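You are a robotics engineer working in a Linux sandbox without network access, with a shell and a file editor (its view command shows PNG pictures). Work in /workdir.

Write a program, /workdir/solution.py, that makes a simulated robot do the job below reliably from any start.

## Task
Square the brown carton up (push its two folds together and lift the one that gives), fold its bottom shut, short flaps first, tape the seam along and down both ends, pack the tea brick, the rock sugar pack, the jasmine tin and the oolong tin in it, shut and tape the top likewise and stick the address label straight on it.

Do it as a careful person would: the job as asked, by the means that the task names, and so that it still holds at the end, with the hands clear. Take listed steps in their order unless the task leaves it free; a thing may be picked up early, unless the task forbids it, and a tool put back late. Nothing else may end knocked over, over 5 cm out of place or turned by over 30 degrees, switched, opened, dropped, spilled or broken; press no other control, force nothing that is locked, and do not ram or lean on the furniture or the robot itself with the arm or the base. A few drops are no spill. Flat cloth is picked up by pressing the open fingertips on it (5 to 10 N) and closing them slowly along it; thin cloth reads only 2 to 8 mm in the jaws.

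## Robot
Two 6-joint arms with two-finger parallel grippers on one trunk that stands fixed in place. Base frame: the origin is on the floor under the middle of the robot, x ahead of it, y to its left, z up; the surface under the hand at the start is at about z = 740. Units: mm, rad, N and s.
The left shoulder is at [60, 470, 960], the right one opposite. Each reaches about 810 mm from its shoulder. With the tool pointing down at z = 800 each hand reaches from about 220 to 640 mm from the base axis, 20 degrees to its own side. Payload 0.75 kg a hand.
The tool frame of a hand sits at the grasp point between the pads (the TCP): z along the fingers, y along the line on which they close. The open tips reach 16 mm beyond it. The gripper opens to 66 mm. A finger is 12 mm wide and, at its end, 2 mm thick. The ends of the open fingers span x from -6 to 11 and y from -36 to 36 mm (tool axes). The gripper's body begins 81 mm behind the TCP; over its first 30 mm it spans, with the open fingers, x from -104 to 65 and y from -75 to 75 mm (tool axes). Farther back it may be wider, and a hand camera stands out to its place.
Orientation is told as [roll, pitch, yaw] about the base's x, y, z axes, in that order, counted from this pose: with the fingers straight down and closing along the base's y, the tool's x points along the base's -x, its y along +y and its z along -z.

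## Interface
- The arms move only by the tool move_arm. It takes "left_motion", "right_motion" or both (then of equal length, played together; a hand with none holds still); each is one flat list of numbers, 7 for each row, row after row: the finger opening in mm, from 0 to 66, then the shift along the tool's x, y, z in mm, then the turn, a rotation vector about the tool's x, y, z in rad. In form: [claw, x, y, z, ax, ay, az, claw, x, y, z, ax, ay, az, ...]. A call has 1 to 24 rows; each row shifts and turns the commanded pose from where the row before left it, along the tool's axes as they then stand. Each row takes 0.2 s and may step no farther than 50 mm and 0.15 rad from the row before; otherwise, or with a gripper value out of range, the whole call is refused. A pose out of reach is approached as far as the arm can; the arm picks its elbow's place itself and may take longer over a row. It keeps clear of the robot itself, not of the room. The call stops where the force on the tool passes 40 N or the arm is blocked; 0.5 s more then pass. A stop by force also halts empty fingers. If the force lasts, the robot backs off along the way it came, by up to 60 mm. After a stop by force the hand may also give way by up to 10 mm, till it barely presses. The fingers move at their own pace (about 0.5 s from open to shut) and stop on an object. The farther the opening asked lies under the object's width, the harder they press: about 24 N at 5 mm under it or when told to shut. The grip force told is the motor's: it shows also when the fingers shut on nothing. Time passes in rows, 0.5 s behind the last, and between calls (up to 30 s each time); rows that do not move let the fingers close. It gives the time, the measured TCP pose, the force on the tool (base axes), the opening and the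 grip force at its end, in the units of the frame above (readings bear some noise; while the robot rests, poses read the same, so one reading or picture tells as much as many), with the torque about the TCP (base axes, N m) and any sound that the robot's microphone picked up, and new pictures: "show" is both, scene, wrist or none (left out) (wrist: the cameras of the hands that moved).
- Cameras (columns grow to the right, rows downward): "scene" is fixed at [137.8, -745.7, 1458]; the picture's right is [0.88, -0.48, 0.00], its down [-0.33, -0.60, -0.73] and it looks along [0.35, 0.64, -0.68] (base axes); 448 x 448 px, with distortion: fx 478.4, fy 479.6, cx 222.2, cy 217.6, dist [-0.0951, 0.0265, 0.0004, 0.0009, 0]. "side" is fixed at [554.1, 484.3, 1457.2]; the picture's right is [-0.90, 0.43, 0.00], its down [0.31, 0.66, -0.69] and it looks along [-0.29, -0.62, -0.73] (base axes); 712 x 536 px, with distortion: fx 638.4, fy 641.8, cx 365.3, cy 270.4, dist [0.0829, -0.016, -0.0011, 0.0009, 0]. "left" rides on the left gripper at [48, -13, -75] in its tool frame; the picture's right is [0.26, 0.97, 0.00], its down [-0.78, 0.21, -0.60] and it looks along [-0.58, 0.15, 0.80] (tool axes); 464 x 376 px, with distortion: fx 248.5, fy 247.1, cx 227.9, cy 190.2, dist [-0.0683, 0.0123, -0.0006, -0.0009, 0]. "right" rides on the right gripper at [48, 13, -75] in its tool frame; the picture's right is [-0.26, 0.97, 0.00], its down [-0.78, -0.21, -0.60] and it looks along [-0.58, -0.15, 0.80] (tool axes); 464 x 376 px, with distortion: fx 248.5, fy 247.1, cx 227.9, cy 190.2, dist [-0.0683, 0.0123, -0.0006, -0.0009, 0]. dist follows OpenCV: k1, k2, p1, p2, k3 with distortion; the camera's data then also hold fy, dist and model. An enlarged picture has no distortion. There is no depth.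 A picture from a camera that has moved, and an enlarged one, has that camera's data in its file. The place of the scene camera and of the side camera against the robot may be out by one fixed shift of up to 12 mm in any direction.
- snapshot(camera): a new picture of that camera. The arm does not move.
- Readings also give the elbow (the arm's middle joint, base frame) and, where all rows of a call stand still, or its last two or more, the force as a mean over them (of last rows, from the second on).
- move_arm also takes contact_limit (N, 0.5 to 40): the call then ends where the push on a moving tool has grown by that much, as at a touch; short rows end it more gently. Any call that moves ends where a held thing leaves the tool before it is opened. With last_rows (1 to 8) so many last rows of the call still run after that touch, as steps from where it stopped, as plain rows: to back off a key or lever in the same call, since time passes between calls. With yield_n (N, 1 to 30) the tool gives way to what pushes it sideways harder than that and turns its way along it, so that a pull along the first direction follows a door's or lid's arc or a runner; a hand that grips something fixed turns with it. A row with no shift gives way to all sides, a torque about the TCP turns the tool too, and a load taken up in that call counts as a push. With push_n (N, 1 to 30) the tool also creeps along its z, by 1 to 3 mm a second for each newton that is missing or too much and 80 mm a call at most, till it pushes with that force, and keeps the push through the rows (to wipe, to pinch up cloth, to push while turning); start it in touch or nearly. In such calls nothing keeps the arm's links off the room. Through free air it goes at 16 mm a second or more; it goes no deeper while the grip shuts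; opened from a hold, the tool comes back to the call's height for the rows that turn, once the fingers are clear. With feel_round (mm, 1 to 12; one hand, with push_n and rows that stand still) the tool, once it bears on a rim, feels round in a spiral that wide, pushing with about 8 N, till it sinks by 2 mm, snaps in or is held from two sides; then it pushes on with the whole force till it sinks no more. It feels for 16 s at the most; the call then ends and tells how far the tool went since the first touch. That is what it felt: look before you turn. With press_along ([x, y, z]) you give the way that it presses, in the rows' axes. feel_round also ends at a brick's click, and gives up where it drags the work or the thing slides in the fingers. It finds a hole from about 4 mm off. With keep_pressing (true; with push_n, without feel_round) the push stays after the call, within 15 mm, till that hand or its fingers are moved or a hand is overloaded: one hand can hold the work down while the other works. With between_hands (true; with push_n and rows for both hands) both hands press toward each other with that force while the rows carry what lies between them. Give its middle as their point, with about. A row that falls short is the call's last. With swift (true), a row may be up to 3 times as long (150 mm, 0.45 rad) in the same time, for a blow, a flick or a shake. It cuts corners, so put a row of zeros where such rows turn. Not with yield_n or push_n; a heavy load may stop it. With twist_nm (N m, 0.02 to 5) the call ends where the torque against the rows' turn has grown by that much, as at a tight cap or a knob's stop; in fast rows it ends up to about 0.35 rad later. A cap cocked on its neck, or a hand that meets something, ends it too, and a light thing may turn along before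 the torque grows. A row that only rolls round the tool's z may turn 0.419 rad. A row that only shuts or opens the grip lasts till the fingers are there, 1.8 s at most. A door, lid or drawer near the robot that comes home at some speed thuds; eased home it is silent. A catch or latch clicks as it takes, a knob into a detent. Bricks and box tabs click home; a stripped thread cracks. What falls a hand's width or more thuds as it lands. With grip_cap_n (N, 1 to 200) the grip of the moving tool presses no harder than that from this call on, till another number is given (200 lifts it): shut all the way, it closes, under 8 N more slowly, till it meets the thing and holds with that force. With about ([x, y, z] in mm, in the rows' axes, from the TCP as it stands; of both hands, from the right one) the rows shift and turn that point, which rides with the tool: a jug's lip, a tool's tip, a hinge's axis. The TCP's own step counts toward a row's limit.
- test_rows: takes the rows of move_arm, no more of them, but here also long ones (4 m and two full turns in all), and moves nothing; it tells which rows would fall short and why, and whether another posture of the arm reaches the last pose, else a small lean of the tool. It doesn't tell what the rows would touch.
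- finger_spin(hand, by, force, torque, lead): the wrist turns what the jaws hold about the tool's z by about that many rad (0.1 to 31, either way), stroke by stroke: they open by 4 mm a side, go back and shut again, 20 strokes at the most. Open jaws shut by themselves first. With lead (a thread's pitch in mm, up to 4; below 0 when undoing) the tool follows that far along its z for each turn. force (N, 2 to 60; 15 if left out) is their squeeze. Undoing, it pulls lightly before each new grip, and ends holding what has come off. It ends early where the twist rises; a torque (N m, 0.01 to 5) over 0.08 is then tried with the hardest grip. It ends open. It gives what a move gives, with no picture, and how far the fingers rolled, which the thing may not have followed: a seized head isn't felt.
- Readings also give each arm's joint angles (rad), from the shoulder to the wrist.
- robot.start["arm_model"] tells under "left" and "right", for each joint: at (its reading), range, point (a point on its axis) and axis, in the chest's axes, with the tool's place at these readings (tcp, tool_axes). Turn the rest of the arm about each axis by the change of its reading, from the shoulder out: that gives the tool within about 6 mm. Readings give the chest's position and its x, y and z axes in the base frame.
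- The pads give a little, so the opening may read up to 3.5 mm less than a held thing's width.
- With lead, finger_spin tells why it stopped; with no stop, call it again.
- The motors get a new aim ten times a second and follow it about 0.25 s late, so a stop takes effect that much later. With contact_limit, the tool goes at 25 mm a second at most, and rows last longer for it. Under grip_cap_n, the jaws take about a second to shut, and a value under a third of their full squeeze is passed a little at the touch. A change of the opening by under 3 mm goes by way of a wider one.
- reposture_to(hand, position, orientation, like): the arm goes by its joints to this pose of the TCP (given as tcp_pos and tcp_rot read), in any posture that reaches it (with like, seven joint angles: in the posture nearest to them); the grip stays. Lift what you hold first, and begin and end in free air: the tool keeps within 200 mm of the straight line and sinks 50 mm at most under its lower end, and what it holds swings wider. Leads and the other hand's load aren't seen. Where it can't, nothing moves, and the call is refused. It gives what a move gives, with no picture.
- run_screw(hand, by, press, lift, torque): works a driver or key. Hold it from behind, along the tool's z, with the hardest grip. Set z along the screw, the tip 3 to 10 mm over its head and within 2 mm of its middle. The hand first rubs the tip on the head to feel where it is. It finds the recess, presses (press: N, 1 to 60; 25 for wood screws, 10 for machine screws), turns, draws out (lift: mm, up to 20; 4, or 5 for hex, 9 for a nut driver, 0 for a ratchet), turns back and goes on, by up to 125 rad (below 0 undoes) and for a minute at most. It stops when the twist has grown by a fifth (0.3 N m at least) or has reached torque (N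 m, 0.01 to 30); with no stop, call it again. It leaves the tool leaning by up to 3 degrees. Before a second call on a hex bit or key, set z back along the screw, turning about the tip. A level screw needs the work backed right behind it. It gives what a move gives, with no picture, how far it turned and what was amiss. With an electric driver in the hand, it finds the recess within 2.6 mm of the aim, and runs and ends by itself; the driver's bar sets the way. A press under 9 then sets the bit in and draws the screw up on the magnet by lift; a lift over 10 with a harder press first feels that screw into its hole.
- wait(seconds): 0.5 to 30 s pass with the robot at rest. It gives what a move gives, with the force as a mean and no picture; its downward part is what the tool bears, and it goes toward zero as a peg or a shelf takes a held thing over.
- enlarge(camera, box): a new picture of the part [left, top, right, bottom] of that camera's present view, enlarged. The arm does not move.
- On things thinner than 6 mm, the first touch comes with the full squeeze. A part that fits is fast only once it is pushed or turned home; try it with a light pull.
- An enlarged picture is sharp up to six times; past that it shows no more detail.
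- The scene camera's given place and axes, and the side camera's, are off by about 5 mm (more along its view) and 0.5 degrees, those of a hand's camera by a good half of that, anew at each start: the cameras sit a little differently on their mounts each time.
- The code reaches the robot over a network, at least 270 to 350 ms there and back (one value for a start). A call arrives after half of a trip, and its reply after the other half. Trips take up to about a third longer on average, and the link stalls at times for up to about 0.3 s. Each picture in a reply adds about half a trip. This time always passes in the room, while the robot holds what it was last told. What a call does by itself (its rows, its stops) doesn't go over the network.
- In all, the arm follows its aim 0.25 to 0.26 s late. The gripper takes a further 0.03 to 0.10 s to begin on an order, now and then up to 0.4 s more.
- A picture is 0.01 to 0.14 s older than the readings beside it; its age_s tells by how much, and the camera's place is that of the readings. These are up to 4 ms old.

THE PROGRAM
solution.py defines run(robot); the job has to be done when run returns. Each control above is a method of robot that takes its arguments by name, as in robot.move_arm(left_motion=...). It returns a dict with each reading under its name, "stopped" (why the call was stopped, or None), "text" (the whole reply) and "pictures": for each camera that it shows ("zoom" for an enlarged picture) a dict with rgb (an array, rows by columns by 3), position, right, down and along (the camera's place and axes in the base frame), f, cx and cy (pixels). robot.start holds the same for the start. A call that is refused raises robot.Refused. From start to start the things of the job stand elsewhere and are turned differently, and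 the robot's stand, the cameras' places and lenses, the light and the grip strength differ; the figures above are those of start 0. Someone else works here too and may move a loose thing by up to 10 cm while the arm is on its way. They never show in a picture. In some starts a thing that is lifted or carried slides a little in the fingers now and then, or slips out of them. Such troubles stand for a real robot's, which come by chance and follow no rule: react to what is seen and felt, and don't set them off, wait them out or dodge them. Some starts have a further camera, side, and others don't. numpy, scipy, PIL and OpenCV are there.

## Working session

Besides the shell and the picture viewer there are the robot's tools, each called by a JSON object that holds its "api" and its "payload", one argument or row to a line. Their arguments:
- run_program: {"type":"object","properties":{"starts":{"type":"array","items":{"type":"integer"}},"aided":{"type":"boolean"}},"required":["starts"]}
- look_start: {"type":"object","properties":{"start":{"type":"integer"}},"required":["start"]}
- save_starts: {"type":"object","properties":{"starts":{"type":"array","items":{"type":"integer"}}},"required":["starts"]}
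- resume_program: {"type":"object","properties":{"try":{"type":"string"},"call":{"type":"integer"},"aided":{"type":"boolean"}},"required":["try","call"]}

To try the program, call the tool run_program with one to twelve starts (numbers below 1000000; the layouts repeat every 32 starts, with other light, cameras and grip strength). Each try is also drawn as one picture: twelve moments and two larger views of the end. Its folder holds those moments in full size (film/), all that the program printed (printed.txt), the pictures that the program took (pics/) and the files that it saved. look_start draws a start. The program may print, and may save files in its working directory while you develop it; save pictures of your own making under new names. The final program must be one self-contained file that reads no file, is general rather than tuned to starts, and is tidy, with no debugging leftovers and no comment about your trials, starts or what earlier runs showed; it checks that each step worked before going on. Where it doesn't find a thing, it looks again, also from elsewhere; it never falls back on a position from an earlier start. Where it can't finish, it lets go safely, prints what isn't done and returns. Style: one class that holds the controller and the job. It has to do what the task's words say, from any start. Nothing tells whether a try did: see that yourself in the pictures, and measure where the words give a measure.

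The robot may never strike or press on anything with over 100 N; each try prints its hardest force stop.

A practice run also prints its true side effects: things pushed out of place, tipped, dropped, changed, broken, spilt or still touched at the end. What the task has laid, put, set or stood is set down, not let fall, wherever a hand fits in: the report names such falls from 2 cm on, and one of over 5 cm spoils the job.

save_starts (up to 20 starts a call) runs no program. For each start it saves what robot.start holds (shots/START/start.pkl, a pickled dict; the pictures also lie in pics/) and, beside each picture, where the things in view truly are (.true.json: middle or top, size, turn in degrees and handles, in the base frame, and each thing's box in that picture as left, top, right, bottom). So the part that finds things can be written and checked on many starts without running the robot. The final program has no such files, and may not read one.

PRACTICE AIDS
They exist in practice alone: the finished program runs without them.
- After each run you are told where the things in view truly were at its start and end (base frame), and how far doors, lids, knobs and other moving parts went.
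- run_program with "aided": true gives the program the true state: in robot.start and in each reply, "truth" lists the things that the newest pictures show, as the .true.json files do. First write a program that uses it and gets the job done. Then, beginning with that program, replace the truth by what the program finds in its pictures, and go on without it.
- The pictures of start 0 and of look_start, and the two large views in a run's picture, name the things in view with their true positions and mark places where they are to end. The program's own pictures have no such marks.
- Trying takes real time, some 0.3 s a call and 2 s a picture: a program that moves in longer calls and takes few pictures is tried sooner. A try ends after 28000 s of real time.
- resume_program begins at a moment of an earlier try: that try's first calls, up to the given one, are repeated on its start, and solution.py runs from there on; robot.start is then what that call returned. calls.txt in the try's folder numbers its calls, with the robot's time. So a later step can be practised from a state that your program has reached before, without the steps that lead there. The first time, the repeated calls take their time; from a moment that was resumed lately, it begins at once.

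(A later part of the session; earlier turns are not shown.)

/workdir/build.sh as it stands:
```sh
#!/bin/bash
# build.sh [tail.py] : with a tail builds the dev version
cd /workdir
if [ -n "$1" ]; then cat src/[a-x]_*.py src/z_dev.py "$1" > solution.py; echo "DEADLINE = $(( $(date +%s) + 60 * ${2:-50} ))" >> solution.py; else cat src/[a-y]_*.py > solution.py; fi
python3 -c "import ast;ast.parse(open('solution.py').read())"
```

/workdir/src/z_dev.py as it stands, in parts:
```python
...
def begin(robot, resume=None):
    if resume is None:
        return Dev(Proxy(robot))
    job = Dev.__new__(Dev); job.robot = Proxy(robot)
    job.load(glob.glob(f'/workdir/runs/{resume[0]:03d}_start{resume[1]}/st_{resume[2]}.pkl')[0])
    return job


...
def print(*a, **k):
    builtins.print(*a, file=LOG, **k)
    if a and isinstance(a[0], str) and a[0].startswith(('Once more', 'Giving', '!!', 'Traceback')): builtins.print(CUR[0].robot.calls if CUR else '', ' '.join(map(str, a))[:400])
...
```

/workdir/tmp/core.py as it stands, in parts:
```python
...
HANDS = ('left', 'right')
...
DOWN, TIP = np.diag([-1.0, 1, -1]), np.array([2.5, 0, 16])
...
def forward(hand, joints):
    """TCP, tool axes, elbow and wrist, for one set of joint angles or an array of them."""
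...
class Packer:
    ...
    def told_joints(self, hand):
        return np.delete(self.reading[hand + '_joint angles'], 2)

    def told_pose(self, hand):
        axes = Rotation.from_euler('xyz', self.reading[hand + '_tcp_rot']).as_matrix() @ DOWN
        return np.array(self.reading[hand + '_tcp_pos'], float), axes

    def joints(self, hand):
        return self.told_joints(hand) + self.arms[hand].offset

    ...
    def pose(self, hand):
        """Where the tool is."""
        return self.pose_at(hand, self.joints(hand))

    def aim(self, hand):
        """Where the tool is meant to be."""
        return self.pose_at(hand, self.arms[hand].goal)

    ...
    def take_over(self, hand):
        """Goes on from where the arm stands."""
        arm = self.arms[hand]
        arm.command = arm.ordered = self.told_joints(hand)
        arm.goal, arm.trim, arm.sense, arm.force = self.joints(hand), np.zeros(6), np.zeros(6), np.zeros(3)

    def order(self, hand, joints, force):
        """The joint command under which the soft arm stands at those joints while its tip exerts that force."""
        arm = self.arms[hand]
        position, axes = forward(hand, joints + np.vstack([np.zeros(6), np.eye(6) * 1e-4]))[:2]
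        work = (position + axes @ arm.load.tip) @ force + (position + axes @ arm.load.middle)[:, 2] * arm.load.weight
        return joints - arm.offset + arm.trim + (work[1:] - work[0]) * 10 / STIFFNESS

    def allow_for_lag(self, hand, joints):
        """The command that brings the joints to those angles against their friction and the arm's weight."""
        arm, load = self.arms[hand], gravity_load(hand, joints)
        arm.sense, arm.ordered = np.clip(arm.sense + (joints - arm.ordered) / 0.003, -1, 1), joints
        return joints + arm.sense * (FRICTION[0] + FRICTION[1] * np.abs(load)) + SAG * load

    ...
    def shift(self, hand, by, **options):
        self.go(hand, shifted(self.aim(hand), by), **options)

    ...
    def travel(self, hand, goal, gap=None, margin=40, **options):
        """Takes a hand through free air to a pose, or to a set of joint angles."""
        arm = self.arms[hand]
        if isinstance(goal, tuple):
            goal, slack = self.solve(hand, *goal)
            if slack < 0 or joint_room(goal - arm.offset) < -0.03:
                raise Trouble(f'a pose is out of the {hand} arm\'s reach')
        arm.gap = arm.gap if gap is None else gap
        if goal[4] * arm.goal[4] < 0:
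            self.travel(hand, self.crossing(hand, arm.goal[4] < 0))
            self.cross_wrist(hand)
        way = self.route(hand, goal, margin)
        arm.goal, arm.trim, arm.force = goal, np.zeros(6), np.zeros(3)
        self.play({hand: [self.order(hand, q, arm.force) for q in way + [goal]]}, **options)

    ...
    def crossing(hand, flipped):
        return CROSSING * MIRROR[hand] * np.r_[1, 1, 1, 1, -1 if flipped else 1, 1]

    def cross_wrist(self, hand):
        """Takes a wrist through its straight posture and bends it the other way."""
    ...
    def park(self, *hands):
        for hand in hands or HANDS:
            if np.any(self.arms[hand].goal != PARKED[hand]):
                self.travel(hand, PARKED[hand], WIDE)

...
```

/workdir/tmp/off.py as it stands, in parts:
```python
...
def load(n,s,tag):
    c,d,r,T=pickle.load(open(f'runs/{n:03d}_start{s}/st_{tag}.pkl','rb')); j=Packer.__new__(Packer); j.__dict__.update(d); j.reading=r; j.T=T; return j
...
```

```bash
cd /workdir; cat src/h_pack.py src/i_label.py
```

```text
    # ------------------------------------------------------------------------------------------------------ packing

    def gap_around(self, name, places, height):
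        """How far a thing in each of those places is from the other things, at that height."""
        rim = MODELS[name].parts[0] if is_round(name) else ring(GOODS[name][0] / 2, GOODS[name][1] / 2, 0)
        return self.free_around(swept(rim * (1, 1, 0) + Z * height, np.array(places)), (name,))

    def is_free(self, name, places):
        return (places[:, 0] > self.edge + 45) & (self.gap_around(name, places, 10) > 8)

    def grasp_room(self, hand, name, places, tilt, roll=0):
        """The room for taking a thing up from each of those places, and from all that look alike."""
        plans = [gripping(name, same, tilt, roll) for place in places for same in alike(name, place)]
        room = self.room(hand, plans, gap=WIDE, ignore=(name, 'table', OTHER[hand])).reshape(len(places), -1)
        return np.minimum(room, self.gap_around(name, places, LABEL_HEIGHT)[:, None] * 2)

    def pick(self, hand, name, tilt, roll=0):
        """Takes up one of the goods, after a last look at it between the open fingers."""
        place = alike(name, self.places[name])[self.grasp_room(hand, name, [self.places[name]], tilt, roll).argmax()]
        self.park(OTHER[hand])
        self.travel(hand, gripping(name, place, tilt, roll)[0], WIDE, margin=30)
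        self.settle(hand, within=3)
        seen = find(self.snap(hand), name, self.spots(name, place[:2] - 112, place[:2] + 112), self.boxes(name))
        print('   pick', hand, name, place, seen, self.true_place(name))
        change = None if seen is None else np.r_[(seen - place)[:2], 0 if is_round(name) else wrap(seen[2] - place[2], 180)]
        if change is None or np.linalg.norm(change) > 14:
            raise Trouble(f'the {name} has been moved')
        place = place + change
        way = gripping(name, place, tilt, roll)
        self.go(hand, way[1], step=20)
        self.settle(hand, within=1.5)
        self.go(hand, way[2], step=12)
        self.settle(hand, within=2.5)
        self.rep('on', hand)
        if abs(self.grip(hand, 0) - GOODS[name][1] + 1) > 5:
            self.grip(hand, WIDE)
            self.go(hand, way[0])
            raise Trouble(f'the {name} was missed')
        self.rep('shut', hand); print(self.true_place(name))
        position, axes = self.pose(hand)
        self.hold(hand, name, (placed(np.zeros(3), place) - position) @ axes * [1, 0, 1], axes.T @ turn(Z, place[2]))
        self.go(hand, way[-1], step=20)

    def put(self, hand, point, yaw, gap):
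        """Lowers what a hand holds onto that point and lets go."""
        pose = self.carrying(hand, point, turn(Z, yaw))
        self.go(hand, shifted(pose, Z * 14), step=14)
        self.settle(hand)
        self.arms[hand].load = EMPTY
        self.go(hand, (*pose, -Z * 2), step=5)
        self.rep('down', hand)
        self.grip(hand, gap)
        return pose

    def slide_goods(self, name):
        """Slides a thing that no hand can take, under two fingertips, to where one can."""
        place = self.places[name]
        goals = places_near(place, 80, 0 if is_round(name) else 50, (9, 9, 1 if is_round(name) else 7))
        goals = goals[np.linalg.norm((goals - place)[:, :2], axis=1) > 1]
        goals = goals[np.all([self.is_free(name, place + (goals - place) * t) for t in (0.4, 0.7, 1)], 0)]
        rooms = [self.grasp_room(hand, name, goals, tilt).max(1) for hand, tilt in product(HANDS, (12, 30))]
        merit = np.minimum(np.max(rooms, 0), 22) - np.linalg.norm(goals - place, axis=1) * 0.05

        def plan(hand, goal, swing, tilt):
            ahead = bearing(np.r_[place[:2], 0] - SHOULDER[hand]) + swing
            way = [by_tip(placed(Z * GOODS[name][2], place + change), lean(ahead + change[2], tilt), TIP_EDGE)
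                   for change in np.linspace(0, goal - place, 4)]
            return [shifted(way[0], Z * 35), *way, shifted(way[-1], Z * 35)]

        options = list(product(HANDS, goals[np.argsort(-merit)[:25]], (0, 20, -20, 40, -40), (30, 42, 54)))
        rooms = [self.room(hand, [plan(*option) for option in options if option[0] == hand], gap=26,
                           ignore=(name, OTHER[hand])) for hand in HANDS]
        best = (np.minimum(rooms, 14) - np.linspace(0, 8, len(options) // 2)).argmax()
        if np.ravel(rooms)[best] < 0:
            raise Trouble(f'there is no room to take the {name}')
        hand, way = options[best][0], plan(*options[best])
        self.relay = np.ravel(rooms)[best], options[best]
        self.park(OTHER[hand])
        self.travel(hand, way[0], 26, margin=30)
        self.settle(hand)
        self.go(hand, (*way[1], -Z * 5), (*way[2], unit(way[2][0] - way[1][0]) * 2 - Z * 5), *way[3:5], step=9)
        self.go(hand, (*way[5], Z * 0), step=15)
        self.note(name, options[best][1])

    def carry(self, name, goals):
        """Moves one of the goods to the first of the goals that leaves room, or at least to where it can be taken."""
        plans = []
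        for hand, tilt, roll in product(HANDS, (20, 32, 8, 44), (0, 180)):
            taking = min(self.grasp_room(hand, name, [self.places[name]], tilt, roll).max(), 16) - len(plans) * 0.5
            if taking > max([4] + [plan[0] for plan in plans]):
                room = np.minimum(self.grasp_room(hand, name, goals, tilt, roll), taking)
                k, way = np.unravel_index(room.argmax(), room.shape)
                plans.append((room.max(), hand, tilt, roll, alike(name, goals[k])[way]))
        room, hand, tilt, roll, goal = max(plans, key=lambda plan: plan[0], default=[0] * 5)
        if room < 4:
            return self.slide_goods(name)
        self.relay = room, hand, tilt, roll, goal
        self.pick(hand, name, tilt, roll)
        self.travel(hand, gripping(name, goal, tilt, roll)[-1], margin=30)
        pose = self.put(hand, placed(np.zeros(3), goal), goal[2], WIDE)
        self.go(hand, (*backed(pose, 20), Z * 0), backed(pose, 70), step=20)
        self.note(name, goal)

    def set_aside(self, name):
        """Moves one of the goods to the left, as far as a hand can take it."""
        self.see(name)
        spots = grid((300, -60, -90), (540, 270, 60), (9, 12, 1 if is_round(name) else 6))
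        reach = np.linalg.norm(spots[:, :2] - SHOULDER['left'][:2], axis=1)
        self.carry(name, spots[reach.argsort()][(self.is_free(name, spots) & (reach < 660))[reach.argsort()]])

    def gather(self):
        """Fetches the goods that only the right hand can reach, before the carton stands in its way."""
        for name, _ in product(GOODS, range(3)):
            if np.linalg.norm(self.places[name][:2] - SHOULDER['left'][:2]) > 690:
                self.attempt(self.set_aside, name)

    def bring_near(self, name):
        """A step toward a place where the right hand can take a thing in the way that fits into the carton."""
        spots = grid((260, -80, 0), (500, 100, 165), (13, 10, 1 if is_round(name) else 12))
        spots = spots[self.is_free(name, spots)]
        room = self.grasp_room('right', name, spots, SLOTS[name][3]).max(1)
        if (room > 14).sum() > 2:
            return self.carry(name, spots[np.argsort(-room)[:min(25, (room > 14).sum())]])
        others = [other for other in GOODS if other in self.obstacles and other != name]
        if not others:
            raise Trouble(f'there is no room to pass the {name} on')
        self.set_aside(min(others, key=lambda other: np.linalg.norm(self.places[other][:2] - (370, -20))))

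    def lower_in(self, name):
        """Sets what the right hand holds on the carton's floor; the hand passes between the flaps on a slant."""
        x, y, yaw, _ = SLOTS[name]

        def spot(up):
            point = np.array([x, y, 2 * BOARD + 1 + up]) - heading(yaw) * np.clip((up - 85) / 2, 0, 40)
            return placed(point, self.places['carton']), turn(Z, self.places['carton'][2] + yaw)

        self.travel('right', self.carrying('right', *spot(215)), margin=30)
        self.see_carton(('left',))
        way = [self.carrying('right', *spot(up)) for up in (215, 165, 110, 85, 50)]
        for pose in way[1:]:
            self.go('right', pose, step=14)
            self.settle('right')
        self.put('right', spot(0)[0], self.places['carton'][2] + yaw, GOODS[name][1] + 9)
        self.tr(); print(self.true_place(name), spot(0)[0])
        self.go('right', (*way[-1], Z * 0), *way[-2::-1], step=14); self.tr()

    def pack_one(self, name):
        for _ in range(6):
            if self.grasp_room('right', name, [self.see(name)], SLOTS[name][3]).max() > 6:
                self.pick('right', name, SLOTS[name][3])
                return self.lower_in(name)
            self.bring_near(name); print('relay', self.relay)
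        raise Trouble(f'the {name} cannot be brought within reach')

    def pack(self):
        self.attempt(self.see_carton)
        for name in GOODS:
            self.attempt(self.pack_one, name, tries=5)

    # ---------------------------------------------------------------------------------------------------- labelling

    def label_ways(self):
        """The left hand's poses that peel the label off by its free end, and those that lay it on the far flap."""
        place, top = self.places['label'], self.top_height()

        def ways(skew, roll, pitch):
            def axes(pitch):
                return turn(Y, pitch) @ turn(Z, skew) @ frame(X, Y * roll)

            taking = [by_tip(placed((x, 0, LABEL_HEIGHT + z), place), turn(Z, place[2]) @ axes(pitch + more))
                      for x, z, more in ((-38, -2, 0), (-36, 12, 3), (-30, 30, 5), (-25, 55, 5), (-30, 110, 0))]
            laying = [self.on_carton(LABEL_SPOT + (x, 0, top + z), turn(Z, 180) @ axes(17))[:2]
                      for x, z in ((26, 70), (26, 44), (32, 30), (36, 18), (37, 9), (60, 12), (90, 30))]
            return [backed(taking[0], 40)] + taking, laying

        options = list(product((0, -12, 20, -20, 28, -28, -36), (1, -1), (20, 15, 27)))
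        takings, layings = zip(*(ways(*option) for option in options))
        room = np.minimum(self.room('left', takings, gap=24, ignore=('label',)),
                          self.room('left', layings, gap=0, ignore=('carton',)))
        best = (np.minimum(room, 20) - np.abs(options) @ (0.1, 0, 0.1)).argmax()
        self.left_room = room[best], options[best]  # DEV
        if room[best] < -8:
            raise Trouble('the left hand has no room to take the label')
        return takings[best], layings[best]

    def find_label(self, views, parts):
        """By how much a label of that shape is shifted and turned from its spot on the carton's top."""
        def shape(change):
            moved = [part @ turn(Z, change[2]).T + (change[0], change[1], self.top_height()) for part in parts]
            return [placed(part + LABEL_SPOT, self.places['carton']) for part in moved]

        fits = [fit(views, shape, (0, y, yaw), (8, 8, 6), (12, 6, 2.5), inside='white', outside=('coloured', 'table'))
                for y, yaw in product((0, -14, 14), (0, -12, 12))]
        change, agreeing = max(fits, key=lambda result: result[1])
        self.seen = views, change, agreeing, shape(change); print('   label', change, round(agreeing, 2))
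        if agreeing < 0.3:
            raise Trouble('the label is not where it should be')
        return change

    def pressing_label(self, along, up=0.0, force=0.0):
        return self.on_carton(LABEL_SPOT + (along - up * 0.6, 0, self.top_height() + up), lean(0, 28), (0, 0, -force), TIP_EDGE)

    def take_label(self):
        """Brings the label over its spot, and returns the poses that lay it down from there."""
        self.see('label')
        taking, laying = self.label_ways()
        self.travel('left', taking[0], 24)
        self.settle('left')
        self.go('left', taking[1], step=10)
        self.settle('left', within=1.5)
        self.grip('left', 0)
        self.go('left', *taking[2:], step=8)
        self.arms['left'].load = HELD_LABEL
        try:
            self.travel('left', laying[0], margin=30)
        finally:
            self.arms['left'].load = EMPTY
        self.settle('left', within=1.5)
        self.travel('right', self.pressing_label(-25, 130)[:2], WIDE, show='wrist')
        change = self.find_label([self.view('right', self.reading['pictures']['right'])], hanging_label((26, 0, 70))); lab(self, 'over')
        spot, twist = placed(LABEL_SPOT, self.places['carton']), turn(Z, -change[2])
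        seen = spot + turn(Z, self.places['carton'][2]) @ (0, change[1], 0)
        return [(spot + twist @ (position - seen), twist @ axes) for position, axes in laying]

    def stick_label(self, laying):
        """Lays the label down from its far end. The right fingers hold it while the left ones come off its glue."""
        self.go('left', *laying[:2], step=6)
        self.settle('left', within=1.5)
        self.go('left', *laying[2:5], step=5); lab(self, 'laid')
        self.arms['right'].gap = 40
        self.go('right', self.pressing_label(-25, 15))
        self.go('right', self.pressing_label(-25, 0, 7), step=6); lab(self, 'held'); self.rep()
        self.grip('left', 8)
        self.go('left', *laying[5:], step=5); lab(self, 'off')
        self.go('right', self.pressing_label(-25, 12), step=10)
        self.park('left')

    def press_label(self):
        """Presses the label on all over, and checks that it lies straight."""
        self.travel('right', self.pressing_label(-40, 12)[:2], margin=10)
        for gap, alongs in ((46, (-40, -13, 13, 40)), (0, (40, 13, -13, -40))):
            self.grip('right', gap)
            for along in alongs:
                self.go('right', *(self.pressing_label(along, *press) for press in ((10, 0), (0, 8), (0, 8), (10, 0))), step=9)
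        self.go('right', self.pressing_label(-40, 60))
        self.see_carton()
        view = self.look_at('right', placed(LABEL_SPOT + Z * self.top_height(), self.places['carton']), (200, 260), (10, 25))
        change = self.find_label([view], [grid((-50, -35, 0), (50, 35, 0.2))]); lab(self, 'end')
        if abs(change[2]) > 6:
            raise Trouble('the label is not straight')

    def label(self):
        self.attempt(self.see_carton)
        self.stick_label(self.attempt(self.take_label))
        self.attempt(self.press_label)
```

```bash
cd /workdir; cat src/z_dev.py; cat tmp/off.py tmp/dry.py tmp/d10.py; ls runs | tail -15
```

```text
# DEV -------------------------------------------------------------------------------------------------------------
import pickle, glob, time, traceback
np.set_printoptions(precision=1, suppress=True, linewidth=200)


class Proxy:
    def __init__(s, robot):
        s.robot, s.start, s.Refused, s.calls, s.T, s.new = robot, robot.start, robot.Refused, 0, {}, {}
        s.note(robot.start)

    def note(s, r):
        s.new = {t['name']: t for t in r.get('truth', [])} or s.new
        s.T.update(s.new)

    def __getattr__(s, k):
        def f(**a):
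            s.calls += 1
            if time.time() > DEADLINE: raise SystemError('out of real time')
            r = getattr(s.robot, k)(**a)
            s.note(r)
            return r
        return f


class Dev(Packer):
    def save(s, tag):
        d = {k: v for k, v in s.__dict__.items() if k not in ("robot", "reading") and not callable(v)}
        pickle.dump((s.robot.calls, d, {k: v for k, v in s.reading.items() if k != 'pictures'}, s.robot.T), open(f'st_{tag}.pkl', 'wb'))
        print(f'[{tag} call {s.robot.calls} t {s.reading["clock"]:.0f} cpu {time.process_time():.0f}]')

    def load(s, path):
        s.robot.calls, d, s.reading, T = pickle.load(open(path, 'rb'))
        for a in d['arms'].values():
            if not hasattr(a.load, 'weight'): a.load = EMPTY
        s.__dict__.update(d); s.robot.T = {**T, **s.robot.T}

    def tr(s, tag=''):
        T = s.robot.T; c = T.get('brown carton'); e = ''
        if c and not s.carton.lying:
            P = s.places['carton']; d = np.array(c['centre'][:2]) - P[:2]; yaw = P[2] + wrap(c['yaw'] - P[2], 180)
            n = heading(yaw + 90)[:2]; d = d - n * 81.5 * np.sign(d @ n)
            e = 'off(a,y,yaw) %.0f %.0f %.0f z %.0f tilt %.0f' % (d @ heading(P[2])[:2], d @ heading(P[2] + 90)[:2], yaw - P[2], c['centre'][2], c['tilt'])
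        print('   ', tag, e or c and (np.array(c['centre']), c['yaw'], c['tilt']), ' '.join(''.join(w[0] for w in k.split()[2:4]).upper() + '=%.0f' % t['now'] for k, t in sorted(T.items()) if 'now' in t and abs(t['now']) > 1.5 and k.split()[2:4] not in (['back', 'wall'], ['right', 'wall'])))

    def cs(s, tag=''):
        T = s.robot.new; g = lambda n: np.array(T['brown carton' + n]['centre']) if 'brown carton' + n in T else None
        e = None
        for p, q, k in ((' left wall', ' right wall', 0), (' front wall', ' back wall', 0)):
            if g(p) is not None and g(q) is not None: e = ((g(p) + g(q)) / 2)[:2] - s.places['carton'][:2]
        print(s.robot.calls, tag, 'seen', s.seen[1], 'agree %.2f' % s.seen[2], 'true-seen', e); s.tr('   ')

    def rep(s, tag='', *hands):
        print(s.robot.calls, tag, *[f"{h[0]} F{np.round(s.reading[h + '_force'])} lag{(s.pose(h)[0] - s.aim(h)[0]).round()} g{s.opening(h):.0f}" for h in hands or HANDS], [l[-12:] for l in s.reading['text'].split('\n') if 'heard' in l] or '')


def begin(robot, resume=None):
    if resume is None:
        return Dev(Proxy(robot))
    job = Dev.__new__(Dev); job.robot = Proxy(robot)
    job.load(glob.glob(f'/workdir/runs/{resume[0]:03d}_start{resume[1]}/st_{resume[2]}.pkl')[0])
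    return job


def guarded(f):
    def run(robot):
        try:
            f(robot)
        except Exception:
            print(traceback.format_exc()); builtins.print(traceback.format_exc()[-400:])
    return run


def true_gun(s):
    t = s.robot.new.get('red tape gun')
    if not t or s.arms['right'].load.name != 'tape gun': return ''
    o, a = s.carried('right')
    return 'true-held handle', np.array(t['handles'][0]) - (o + a @ [0, 0, 29]), 'centre', np.array(t['centre']) - (o + a @ [93.5, 17, 29]), 'tilt', t['tilt'], round(np.degrees(np.arccos(a[2, 2])))
Dev.true_gun = true_gun


def gun_rep(s):
    P = s.places['carton']; R = turn(Z, P[2]); f = lambda p: (p - placed(Z * s.top_height(), P)) @ R
    a = s.aim('right'); t = s.robot.new.get('red tape gun'); e = ''
    if t:
        h, c = np.array(t['handles'][0]), np.array(t['centre']); d = (c - h) @ R
        e = 'handle err %s phi %.0f' % (((h - s.carried('right')[0] - s.carried('right')[1] @ [0, 0, 29]) @ R).round(), np.degrees(np.arctan2(-d[0], d[2])) % 360 + 10.3)
    print(s.robot.calls, 'aim', f(a[0] + a[1] @ s.arms['right'].load.tip).round(), 'at', f(s.tip('right')).round(), 'F', (s.reading['right_force'] @ R).round(), e, [l[-12:] for l in s.reading['text'].split('\n') if 'heard' in l] or '', s.brief())
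Dev.gun_rep = gun_rep


def brief(s):
    c = s.robot.new.get('brown carton')
    if not c: return ''
    P = s.places['carton']; d = np.array(c['centre'][:2]) - P[:2]; yaw = P[2] + wrap(c['yaw'] - P[2], 180)
    n = heading(yaw + 90)[:2]; d = d - n * 81.5 * np.sign(d @ n)
    return 'box %.0f %.0f %.0f' % (d @ heading(P[2])[:2], d @ heading(P[2] + 90)[:2], yaw - P[2])
Dev.brief = brief



def true_place(s, name):
    t = s.robot.new.get(name)
    return t and (np.array(t['centre']), t['yaw'], t['tilt'])
Dev.true_place = true_place


def zoom(j, cam, p, half=45):
    v = j.snap(cam)[0]; c = project(v, p).clip(half, v.size - half - 1)
    j.robot.enlarge(camera=cam, box=[int(c[0]-half), int(c[1]-half), int(c[0]+half), int(c[1]+half)])


def lab(j, tag):
    t = j.robot.new.get('address label'); P = j.places['carton']; R = turn(Z, P[2]); f = lambda p: ((np.array(p) - placed(Z * j.top_height(), P)) @ R).round()
    print(j.robot.calls, tag, t and (f(t['centre']), 'yaw', round(wrap(t['yaw'] - P[2] + 90, 180)), 'tilt', t['tilt'], t['foot_top_z']), 'tip', f(j.tip('left')), 'F', np.round(j.reading['left_force']), j.brief(), j.sounds[-1:] if 'heard' in j.reading['text'] else '')


def quiet(j):
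    j.rep = j.tr = j.cs = j.gun_rep = lambda *a: None


import builtins, sys
LOG = open('log.txt', 'w', buffering=1)
def print(*a, **k):
    builtins.print(*a, file=LOG, **k)
    if a and isinstance(a[0], str) and a[0].startswith(('Once more', 'Giving', '!!', 'Traceback')): builtins.print(CUR[0].robot.calls if CUR else '', ' '.join(map(str, a))[:400])
CUR = []


def job(robot, resume=None, stop=99):
    j = begin(robot, resume); CUR.append(j)
    first = int(resume[2]) + 1 if resume else 0
    for k, (name, step) in enumerate(j.steps()):
        if k < first: continue
        if k > stop: break
        print(f'==== {k} {name}')
        try:
            step()
        except Trouble as t:
            print(f'!! step {k} {name}: {t}', [f.name for f in traceback.extract_tb(t.__traceback__)][2:])
            j.save('fail'); j.snap(*j.cameras)
            return j
        j.save(str(k))
    builtins.print('done', j.robot.calls, 'calls, cpu %.0f' % time.process_time())
    return j
import sys,time,pickle,json,glob,os; sys.path.insert(0,'tmp')
os.system('cat src/[a-x]_*.py > tmp/core.py')
from core import *
np.set_printoptions(precision=1,suppress=True,linewidth=200)
def load(n,s,tag):
    c,d,r,T=pickle.load(open(f'runs/{n:03d}_start{s}/st_{tag}.pkl','rb')); j=Packer.__new__(Packer); j.__dict__.update(d); j.reading=r; j.T=T; return j
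def draw(v,shapes=(),z=1.0,gain=1.3):
    im=cv2.resize((v.rgb*gain).clip(0,255).astype(np.uint8),None,fx=z,fy=z,interpolation=cv2.INTER_CUBIC)
    for parts in shapes:
        for p in outline(v,parts)[1]: cv2.circle(im,tuple(((p+.5)*z*8-4).astype(int)),6,(0,255,0),-1,shift=3)
    return im
def sheet(ims,cols,out='tmp/o.png'):
    h,w=max(i.shape[0] for i in ims),max(i.shape[1] for i in ims); S=np.zeros((-(-len(ims)//cols)*h,cols*w,3),np.uint8)
    for k,i in enumerate(ims): S[k//cols*h:k//cols*h+i.shape[0],k%cols*w:k%cols*w+i.shape[1]]=i; cv2.putText(S,str(k),(k%cols*w+3,k//cols*h+14),0,.5,(255,255,0))
    cv2.imwrite(out,S[...,::-1])
from off import *
import traceback
LAY2=pickle.load(open('tmp/lay2.pkl','rb'))
class Null:
    def __getattr__(s,k): return lambda *a,**k:None
class Dry(Packer):
    def __init__(s,n):
        s.arms={h:SimpleNamespace(offset=np.zeros(6),shift=np.zeros(3),gap=WIDE,load=EMPTY,goal=PARKED[h],trim=np.zeros(6),force=np.zeros(3),ordered=PARKED[h]) for h in HANDS}
        s.places,s.obstacles,s.sounds={}, {}, []; s.robot=Null(); s.fixed=['scene']
        s.carton=SimpleNamespace(lying=True,sealed=False,shear=0.0,flaps=[0]*4); s.random=np.random.default_rng(0)
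        P,s.edge=LAY2[n]; s.note_flat(P['carton'])
        for k in P:
            if k!='carton': s.note(k,P[k])
        s.home=dict(s.places); s.worst={}; s.stage=''; s.held=set(); s.log=[]; s.setup()
    def setup(s): pass
    def told_joints(s,h): return s.arms[h].goal
    def order(s,h,q,f): return q
    def play(s,tracks,**o):
        for h,t in tracks.items():
            a=s.arms[h]; Q=np.vstack([np.linspace(p,q,3)[1:] for p,q in zip([a.ordered]+list(t[:-1]),t)]); a.ordered=t[-1]
            c,r=s.spheres(h,Q); fn=sys._getframe(); names=[]
            while fn: names.append(fn.f_code.co_name); fn=fn.f_back
            st=[n for n in names if n not in('play','move','go','shift','grip','park','touch_down','grasp','look_at','look_from')]
            st=st[0] if st[0]!='travel' else 'travel/'+st[1]
            for k,b in list(s.obstacles.items())+[('body',ROBOT_BODY)]:
                if k!='carton' and k not in s.held:
                    d=min((distance_to(x,c)-r).min() for x in b); key=(st,h[0],k); s.worst[key]=min(s.worst.get(key,99),d)
            key=(st,h[0],'joint'); s.worst[key]=min(s.worst.get(key,99),(joint_room(Q).min()+.1)*100)
            key=(st,h[0],'reach'); s.worst[key]=min(s.worst.get(key,99),(UPPER_ARM+FOREARM-np.linalg.norm(forward(h,Q)[3]-SHOULDER[h],axis=1)).min())
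            key=(st,h[0],'base'); s.worst[key]=min(s.worst.get(key,99),np.linalg.norm((forward(h,Q)[3]-SHOULDER[h])[:,:2],axis=1).min()-175)
        (c,r),(c2,r2)=[s.spheres(h,s.arms[h].goal) for h in HANDS]; key=(st,'','arms'); s.worst[key]=min(s.worst.get(key,99),(cdist(c,c2)-r[:,None]-r2).min())
    def settle(s,*a,**k): pass
    def opening(s,h): return 3
    def touch_down(s,h,pose,f): s.go(h,pose); return 0
    def see_flat(s): s.park(); return s.places['carton']
    def see_carton(s,hands=HANDS,**k):
        if hands: s.park(*hands)
    def why(s,h,poses,gap=None,flipped=None):
        for p in poses:
            q,sl=s.solve(h,p[0],p[1],flipped); c,r=s.spheres(h,q,gap)
            D={k:min((distance_to(x,c)-r).min() for x in b) for k,b in list(s.obstacles.items())+[('body',ROBOT_BODY)]}; D['table']=(c[:,2]-r).min()-TABLE
            c2,r2=s.spheres(OTHER[h],s.arms[OTHER[h]].goal); D['other']=(cdist(c,c2)-r[:,None]-r2).min()
            print(p[0].round(),q.round(2).tolist(),'slack %.0f jr %.2f base %.0f'%(sl,joint_room(q),np.linalg.norm((forward(h,q)[3]-SHOULDER[h])[:2])),{k:round(v) for k,v in D.items() if v<25})
    def rep(s,*a): pass
    def tr(s,*a): pass
    def show(s,lim=8): return '; '.join('%s %s %s %.0f'%(*k,v) for k,v in s.worst.items() if v<lim)
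def each(f,starts=range(32),lim=8,cls=Dry):
    from multiprocessing import Pool
    global _one
    def _one(n):
        j=cls(n); t=time.time(); e=''
        try: e=f(j) or ''
        except Trouble as x: e='!! %s @%s'%(x,[fr.name for fr in traceback.extract_tb(x.__traceback__)][2:5])
        return '%d %s | %s'%(n,e,j.show(lim))
    _one.__qualname__='_one'
    with Pool(2) as p:
        for r in p.imap(_one,starts): print(r)
from dry import *
class D(Dry):
    def see(s,n): return s.places[n]
    def snap(s,*a): return []
    def opening(s,h): return 21
    def see_gun_in_hand(s): s.hold('right','tape gun',*by_tip(np.zeros(3),rotation(np.radians([0,SEAT,0]))@ON_GUN,GUN_GRIP)); s.held={'tape gun'}
    def gun_rep(s): pass
    def play(s,tracks,**o):
        if 'right' in tracks and s.arms['right'].load.name:
            a=s.arms['right']; t=tracks['right']; Q=np.vstack([np.linspace(p,q,4)[1:] for p,q in zip([a.ordered]+list(t[:-1]),t)])
            p,R=forward('right',Q)[:2]; nose=(p+R@(a.load.origin+a.load.axes@GUN_NOSE))[:,2]
            tq=np.abs((R@a.load.axes)[:,2,2])*(nose>TABLE+6); s.tq=max(getattr(s,'tq',0),tq.max())
        super().play(tracks,**o)
    def see_carton(s,hands=HANDS,states=()):
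        if hands: s.park(*hands)
import core
SEAT=float(sys.argv[1]); sealed=int(sys.argv[2])
def f(j):
    core.find=lambda v,n,p,b:j.places[n]
    for g in GOODS:
        if j.places[g][1]<40: j.obstacles.pop(g)
    j.carton.sealed=bool(sealed); j.note_carton(j.work_place(),lying=False,flaps=SPRUNG)
    home=j.places['tape gun']; j.take_gun(); r=j.left_room[:2]
    j.hang_gun(); j.press_flaps(); j.lay_tape(); j.return_gun(home)
    return '%s %.0f %s ret %.0f %s tilt %.0f'%(j.places['carton'],*r,*j.left_room[:2],np.degrees(np.arcsin(j.tq)))
each(f,cls=D,lim=6)
098_start20
099_start20
100_start20
101_start14
101_start7
102_start0
102_start1
102_start12
102_start14
102_start16
102_start2
102_start22
102_start26
102_start3
102_start31
```

```bash
cd /workdir/runs; ls 102_start2 | head -30; grep -n "Once more\|!!\|====" 102_start2/log.txt | cut -c1-260; sed -n 160,172p 102_start2/calls.txt | cut -c1-400
```

```text
calls.txt
film
film.png
log.txt
pics
printed.txt
solution.py
st_0.pkl
st_1.pkl
st_2.pkl
st_3.pkl
st_4.pkl
st_fail.pkl
1:==== 0 finding the things
3:==== 1 fetching the far goods
5:==== 2 squaring the carton up
19:==== 3 standing it bottom up
29:==== 4 shutting the bottom
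73:==== 5 taping the bottom
75:Once more, as the arm stopped: right hand out of reach, approached as far as the arm can: row 4 (row 4: the arm can't take that pose from this posture; short by 18.0 mm and 0.087 rad).
78:Once more, as the right hand is held up.
85:Once more, as the left hand is held up.
90:Once more, as the right hand is held up.
95:!! step 5 taping the bottom: the left hand is held up ['attempt', 'tape_once', 'press_flaps', 'settle']
160 412.8 s move_arm
161 414.1 s move_arm
162 414.5 s snapshot
163 420.6 s move_arm
164 423.7 s move_arm
165 427.6 s move_arm
166 429.6 s move_arm
167 430.9 s move_arm
168 431.2 s snapshot
169 432.0 s snapshot
170 436.6 s move_arm
171 437.9 s move_arm
172 438.3 s snapshot
```

```bash
cd /workdir/runs; for s in 0 1 3 12 14 16 22 26 31; do echo "--- $s"; grep -n "Once more\|!!\|^\[" 102_start$s/log.txt | cut -c1-200 | tr '\n' ';' | cut -c1-1800; echo; done
```

```text
--- 0
2:[0 call 33 t 116 cpu 15];4:[1 call 33 t 116 cpu 15];18:[2 call 116 t 296 cpu 20];28:[3 call 136 t 340 cpu 21];72:[4 call 187 t 449 cpu 24];102:[5 call 275 t 622 cpu 32];120:[6 call 291 t 649 cpu 33];126:[7 call 309 t 685 cpu 35];153:Once more, as the rock sugar pack has been moved.;155:Once more, as the rock sugar pack has been moved.;186:[8 call 518 t 1034 cpu 49];230:[9 call 565 t 1138 cpu 53];253:Once more, as the tape broke off.;280:[10 call 691 t 1394 cpu 66];294:[11 call 741 t 1488 cpu 70];296:[12 call 742 t 1493 cpu 70];

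--- 1
2:[0 call 31 t 114 cpu 16];4:[1 call 31 t 114 cpu 16];18:[2 call 89 t 256 cpu 19];28:[3 call 107 t 299 cpu 20];72:[4 call 156 t 411 cpu 23];75:Once more, as the arm stopped: right hand out of reach, approached as far as the arm can: row 4 (row 4: the arm can't take that pose from this posture; short by 8.0 mm and 0.035 rad).;78:Once more, as the arm stopped: right hand out of reach, approached as far as the arm can: row 1 (row 1: the arm can't take that pose from this posture; short by 15.0 mm and 0.07 rad).;83:Once more, as the arm stopped: stopped in row 11 (right hand): the held thing left the tool; the commanded pose is now the measured one.;84:Once more, as the tape gun has been moved.;85:!! step 5 taping the bottom: the tape gun has been moved ['attempt', 'tape_once', 'take_gun'];86:[fail call 217 t 519 cpu 30];

--- 3
2:Once more, as the left camera cannot be brought to bear.;3:[0 call 67 t 255 cpu 28];5:[1 call 67 t 255 cpu 28];19:[2 call 156 t 453 cpu 32];23:Once more, as the carton does not look as it should.;26:Once more, as the carton does not look as it should.;29:Once more, as the carton does not look as it should.;32:!! step 3 standing it bottom up: the carton does not look as it should ['attempt', 'stand_up', 'see_carton'];33:[fail call 181 t 483 cpu 37];

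--- 12
2:[0 call 34 t 138 cpu 18];4:[1 call 34 t 138 cpu 18];18:[2 call 116 t 325 cpu 22];28:[3 call 136 t 371 cpu 25];72:[4 call 186 t 481 cpu 28];99:[5 call 268 t 650 cpu 34];117:[6 call 282 t 673 cpu 35];123:[7 call 301 t 709 cpu 37];186:[8 call 504 t 1056 cpu 52];230:[9 call 554 t 1168 cpu 56];233:Once more, as the arm stopped: stopped in row 24 (right hand): the held thing left the tool; the commanded pose is now the measured one.;258:[10 call 647 t 1359 cpu 64];272:[11 call 699 t 1467 cpu 69];274:[12 call 700 t 1471 cpu 69];

--- 14
2:[0 call 32 t 123 cpu 18];4:[1 call 32 t 123 cpu 18];18:[2 call 74 t 218 cpu 19];28:[3 call 92 t 264 cpu 21];72:[4 call 144 t 377 cpu 24];97:Once more, as the tape broke off.;130:Once more, as a pose is out of the left arm's reach.;135:Once more, as a pose is out of the left arm's reach.;140:Once more, as a pose is out of the left arm's reach.;145:Once more, as a pose is out of the left arm's reach.;150:!! step 5 taping the bottom: a pose is out of the left arm's reach ['attempt', 'tape_once', 'press_flaps', 'travel'];151:[fail call 330 t 720 cpu 47];

--- 16
2:[0 call 31 t 125 cpu 17];4:[1 call 31 t 125 cpu 17];18:[2 call 112 t 306 cpu 21];28:[3 call 134 t 352 cpu 24];72:[4 call 186 t 461 cpu 26];96:Once more, as the tape broke off.;101:Once more, as the arm stopped: stopped in row 1 (right hand): the force on the tool passed its limit at 40 N (the readings are from after the stop); the commanded pose is now the measured one.;106:Once more, as a pose is out of the right arm's reach.;111:Once more, as the left hand is held up.;116:Once more, as a pose is out of the right arm's reach.;121:!! step 5 taping the bottom: the left hand is held up ['attempt', 'tape_once', 'press_flaps', 'settle'];122:[fail call 312 t 685 cpu 41];

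--- 22
2:[0 call 30 t 111 cpu 16];4:[1 call 30 t 111 cpu 16];18:[2 call 80 t 226 cpu 19];28:[3 call 103 t 274 cpu 20];72:[4 call 154 t 380 cpu 22];95:Once more, as the tape broke off.;97:Once more, as the tape gun is not in the hand.;100:Once more, as the tape gun is not in the hand.;102:Once more, as the tape gun is not in the hand.;104:Once more, as the tape gun is not in the hand.;107:!! step 5 taping the bottom: the tape gun is not in the hand ['attempt', 'tape_once', 'hang_gun', 'see_gun_in_hand'];108:[fail call 220 t 502 cpu 28];

--- 26
2:Once more, as the left camera cannot be brought to bear.;3:Once more, as the left camera cannot be brought to bear.;4:Once more, as the left camera cannot be brought to bear.;5:!! step 0 finding the things: the left camera cannot be brought to bear ['attempt', 'survey', 'seek', 'look_at'];6:[fail call 133 t 475 cpu 56];

--- 31
2:[0 call 33 t 131 cpu 15];4:[1 call 33 t 131 cpu 15];18:[2 call 87 t 262 cpu 17];28:[3 call 106 t 305 cpu 18];72:[4 call 158 t 417 cpu 21];100:[5 call 247 t 598 cpu 27];118:[6 call 264 t 627 cpu 29];124:[7 call 280 t 659 cpu 30];186:[8 call 469 t 988 cpu 42];230:[9 call 520 t 1100 cpu 46];253:Once more, as the tape broke off.;258:Once more, as the arm stopped: stopped in row 8 (right hand): the held thing left the tool; the commanded pose is now the measured one.;259:Once more, as the tape gun has been moved.;260:Once more, as the right camera cannot be brought to bear.;261:Once more, as the right camera cannot be brought to bear.;262:!! step 10 taping the top: the right camera cannot be brought to bear ['attempt', 'tape_once', 'take_gun', 'see', 'seek', 'look_at'];263:[fail call 626 t 1318 cpu 60];
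```

```bash
cd /workdir/runs; sed -n 73,96p 102_start2/log.txt | cut -c1-220; echo; sed -n 73,86p 102_start1/log.txt | cut -c1-220; cat 102_start2/printed.txt | cut -c1-200 | head -20; ls 102_start2/pics | tail -30 | tr '\n' ' '
```

```text
==== 5 taping the bottom
162 seat [-2.3  6.9 -1.2  0.4] 0.85 21.8 33.2
Once more, as the arm stopped: right hand out of reach, approached as far as the arm can: row 4 (row 4: the arm can't take that pose from this posture; short by 18.0 mm and 0.087 rad).
168 seat [-1.5  7.  -0.9 -0.3] 0.86 21.6 32.8
169 seat [-1.9  6.2 -0.4 -0.3] 0.86 21.6 32.8
Once more, as the right hand is held up.
172 seat [0.4 6.7 3.6 0.9] 0.74 21.6 32.7
173 seat [0.5 6.6 3.5 0.9] 0.74 21.6 32.7
192 seat [-2.3  5.8 -1.4 -2. ] 0.76 21.8 33.0
197 seat [-1.1  5.1 -1.3 -1.4] 0.85 21.8 33.5
201  seen [ 404.4 -170.5  111.6    0.5   88.    90.5   52.1   53.5] agree 0.67 true-seen [ 2.4 -1. ]
        off(a,y,yaw) -2 -1 0 z 871 tilt 90 BB=52 BT=3 FB=52 FT=2 LB=88 LW=89 RB=88
Once more, as the left hand is held up.
204 seat [-0.6  6.1 -1.7 -1.8] 0.84 21.8 33.1
205 seat [-0.7  6.  -1.6 -1.8] 0.79 21.8 33.1
209  seen [ 403.8 -171.4  111.8    0.4   88.    92.2   52.4   54.5] agree 0.68 true-seen [ 2.6 -1. ]
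        off(a,y,yaw) -2 -2 0 z 871 tilt 90 BB=52 BT=3 FB=52 FT=2 LB=88 LW=89 RB=88
Once more, as the right hand is held up.
219 seat [-0.6  5.9 -1.8 -1.6] 0.8 21.8 33.2
220 seat [-0.8  6.2 -2.1 -1.7] 0.78 21.8 33.2
224  seen [ 404.2 -170.9  111.6    0.3   88.    90.2   51.9   53.6] agree 0.67 true-seen [ 2.7 -0.6]
        off(a,y,yaw) -1 -2 0 z 871 tilt 90 BB=52 BT=2 FB=52 FT=2 LB=88 LW=90 RB=88
!! step 5 taping the bottom: the left hand is held up ['attempt', 'tape_once', 'press_flaps', 'settle']
[fail call 225 t 535 cpu 31]

==== 5 taping the bottom
171 seat [ 3.8 -5.8  0.6 -0.2] 0.86 21.8 32.6
Once more, as the arm stopped: right hand out of reach, approached as far as the arm can: row 4 (row 4: the arm can't take that pose from this posture; short by 8.0 mm and 0.035 rad).
177 seat [ 4.6 -6.7  0.2  0.3] 0.85 21.8 33.0
178 seat [ 4.4 -6.5  0.2  0.3] 0.84 21.8 33.0
Once more, as the arm stopped: right hand out of reach, approached as far as the arm can: row 1 (row 1: the arm can't take that pose from this posture; short by 15.0 mm and 0.07 rad).
181 seat [ 4.9 -7.1  0.5  0.3] 0.85 21.8 32.8
182 seat [ 4.8 -6.8  0.2  0.3] 0.84 21.8 32.8
186  seen [ 396.6 -170.5  110.     0.4   88.2   89.4   52.8   53.8] agree 0.66 true-seen [7.2 1.2]
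        off(a,y,yaw) -1 -6 -0 z 871 tilt 90 BB=52 FB=52 LB=87 LW=90 RB=87
Once more, as the arm stopped: stopped in row 11 (right hand): the held thing left the tool; the commanded pose is now the measured one.
Once more, as the tape gun has been moved.
!! step 5 taping the bottom: the tape gun has been moved ['attempt', 'tape_once', 'take_gun']
[fail call 217 t 519 cpu 30]
166 Once more, as the arm stopped: right hand out of reach, approached as far as the arm can: row 4 (row 4: the arm can't take that pose from this posture; short by 18.0 mm and 0.087 rad).
170 Once more, as the right hand is held up.
202 Once more, as the left hand is held up.
215 Once more, as the right hand is held up.
225 !! step 5 taping the bottom: the left hand is held up ['attempt', 'tape_once', 'press_flaps', 'settle']
236_side.json 236_side.png 239_right.json 239_right.png 240_right.json 240_right.png 242_left.json 242_left.png 243_scene.json 243_scene.png 244_side.json 244_side.png 254_right.json 254_right.png 255_right.json 255_right.png 258_left.json 258_left.png 259_scene.json 259_scene.png 260_side.json 260_side.png 262_scene.json 262_scene.png 263_right.json 263_right.png 264_left.json 264_left.png 265_side.json 265_side.png 
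```

```bash
cd /workdir; cat > tmp/c1.py <<'E'
from off import *
np.set_printoptions(precision=3,suppress=True,linewidth=200)
for s in (0,1,2,12,14,16,22,31):
    j=load(102,s,'4'); print(s,'offset',j.arms['right'].offset,'shift',j.arms['right'].shift)
j=load(102,2,'fail')
for h in HANDS:
    a=j.arms[h]; print(h,'goal',a.goal,'\n cmd',a.command,'\n ordered',a.ordered,'\n joints',j.joints(h),'\n told',j.told_joints(h),'trim',a.trim); print(j.pose(h)[0],j.aim(h)[0])
print(j.reading['text'])
E
OMP_NUM_THREADS=1 python3 tmp/c1.py
```

```text
0 offset [ 0.008 -0.002  0.001 -0.006 -0.036  0.046] shift [-6.383 -0.352 -1.95 ]
1 offset [-0.005  0.     0.01   0.002 -0.034  0.012] shift [-9.754  0.525  1.09 ]
2 offset [ 0.     0.007 -0.007  0.007  0.015  0.033] shift [-1.837 -1.319 -1.729]
12 offset [ 0.012  0.001 -0.001 -0.039 -0.035  0.023] shift [-7.935 -2.237 -1.608]
14 offset [ 0.008  0.003  0.002 -0.048 -0.09   0.022] shift [-20.526  -1.749   1.974]
16 offset [-0.     0.007 -0.004 -0.033  0.007  0.057] shift [ 0.673  3.142 -0.798]
22 offset [ 0.003 -0.004  0.004 -0.033  0.012 -0.001] shift [ 2.856 -3.302 -2.617]
31 offset [ 0.007  0.001 -0.006 -0.021 -0.012  0.054] shift [-1.832  0.33  -3.277]
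left goal [ 1.017  0.515  1.207  0.263  0.553 -0.337] 
 cmd [ 1.015  0.51   1.18   0.273  0.572 -0.274] 
 ordered [ 1.01   0.521  1.201  0.275  0.578 -0.281] 
 joints [ 1.018  0.552  1.219  0.26   0.588 -0.342] 
 told [ 1.012  0.557  1.213  0.272  0.613 -0.286] trim [0. 0. 0. 0. 0. 0.]
[369.671 -92.215 981.969] [ 374.37   -95.693 1016.012]
right goal [-0.034 -0.275  2.244 -0.765 -0.633  0.935] 
 cmd [-0.029 -0.293  2.219 -0.758 -0.651  0.896] 
 ordered [-0.034 -0.288  2.24  -0.768 -0.652  0.903] 
 joints [-0.031 -0.293  2.239 -0.749 -0.641  0.918] 
 told [-0.031 -0.3    2.246 -0.756 -0.656  0.885] trim [0. 0. 0. 0. 0. 0.]
[ 490.831 -403.168 1175.552] [ 494.689 -404.358 1162.58 ]
clock: 535.0
left_tcp_pos: [373.8, -90.5, 984.2]
left_tcp_rot: [-0.096, -0.787, -1.096]
left_force: [-4.4, 6.5, 0.5]
left_moment: [0.06, 0.06, -0.05]
left_finger_gap: 52.1
left_grasp_force: 0.3
left_joint angles: [1.012, 0.557, 0.0, 1.213, 0.272, 0.613, -0.286]
left_elbow: [171.0, 293.0, 1182.8]
right_tcp_pos: [489.5, -399.8, 1178.7]
right_tcp_rot: [2.16, -1.346, -1.744]
right_force: [-3.8, 0.7, -4.6]
right_moment: [0.03, 0.0, -0.01]
right_finger_gap: 21.8
right_grasp_force: 33.1
right_joint angles: [-0.031, -0.3, 0.0, 2.246, -0.756, -0.656, 0.885]
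right_elbow: [28.0, -469.0, 1264.2]
left joints allow a turn about the tool's z of: [2.793, -3.316]
chest position: [0.1, -0.2, 960.0]
chest axes: [[1.0, 0.0, -0.0001], [0.0, 1.0, 0.0001], [0.0001, -0.0001, 1.0]]
```

```bash
cd /workdir
cat > tmp/e103.py <<'E'
@guarded
def run(robot):
    np.set_printoptions(precision=3, suppress=True)
    j = begin(robot)
    def st(tag, h='right'):
        a = j.arms[h]
        print(tag, h, 't', j.reading['clock'], 'told-ordered', j.told_joints(h) - a.ordered, 'told-cmd', j.told_joints(h) - a.command, 'pos', (forward(h, j.told_joints(h))[0] - forward(h, a.ordered)[0]).round(1), 'model-told', (forward(h, j.told_joints(h))[0] - j.told_pose(h)[0]).round(1))
    def rep(h, q):
        p, A = forward(h, q)[:2]
        j.reading = j.robot.reposture_to(hand=h, position=p.tolist(), orientation=Rotation.from_matrix(A @ DOWN).as_euler('xyz').tolist(), like=np.insert(q, 2, 0).tolist())
        print('   ', [l for l in j.reading['text'].split('\n') if ': [' not in l and 'finger' not in l and 'grasp' not in l])
    j.park(); st('parked'); st('parked', 'left')
    rep('right', j.arms['right'].command); st('same')
    j.travel('right', j.crossing('right', False)); st('crossing')
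    rep('right', j.arms['right'].command); st('same')
    for k in range(4):
        a = j.arms['right']; a.goal = j.crossing('right', a.goal[4] > 0)
        a.command = j.allow_for_lag('right', j.order('right', a.goal, a.force)); rep('right', a.command); st('crossed')
        j.shift('right', Z * -30 + Y * 20); st(' down'); j.shift('right', Z * 30 - Y * 20); st(' up')
    for k in range(2):
        try: j.cross_wrist('right'); st('rows')
        except Trouble as t: print(t)
    j.park(); st('parked')
    # two hands, one stops by contact
    r = j.reading = j.robot.move_arm(right_motion=[66, 10, 0, 0, 0, 0, 0] * 3 + [66, -10, 0, 0, 0, 0, 0] * 3, left_motion=[66, 0, 0, 0, 0, 0, 0] * 6, contact_limit=0.5)
    print(r['stopped']); st('after'); st('after', 'left')
    for k in range(2):
        j.reading = j.robot.move_arm(left_motion=[66, 0, 0, -20, 0, 0, 0, 66, 0, 0, 20, 0, 0, 0]); st('wiggle', 'left')
E
./build.sh tmp/e103.py 10
```

```text
(no output)
```

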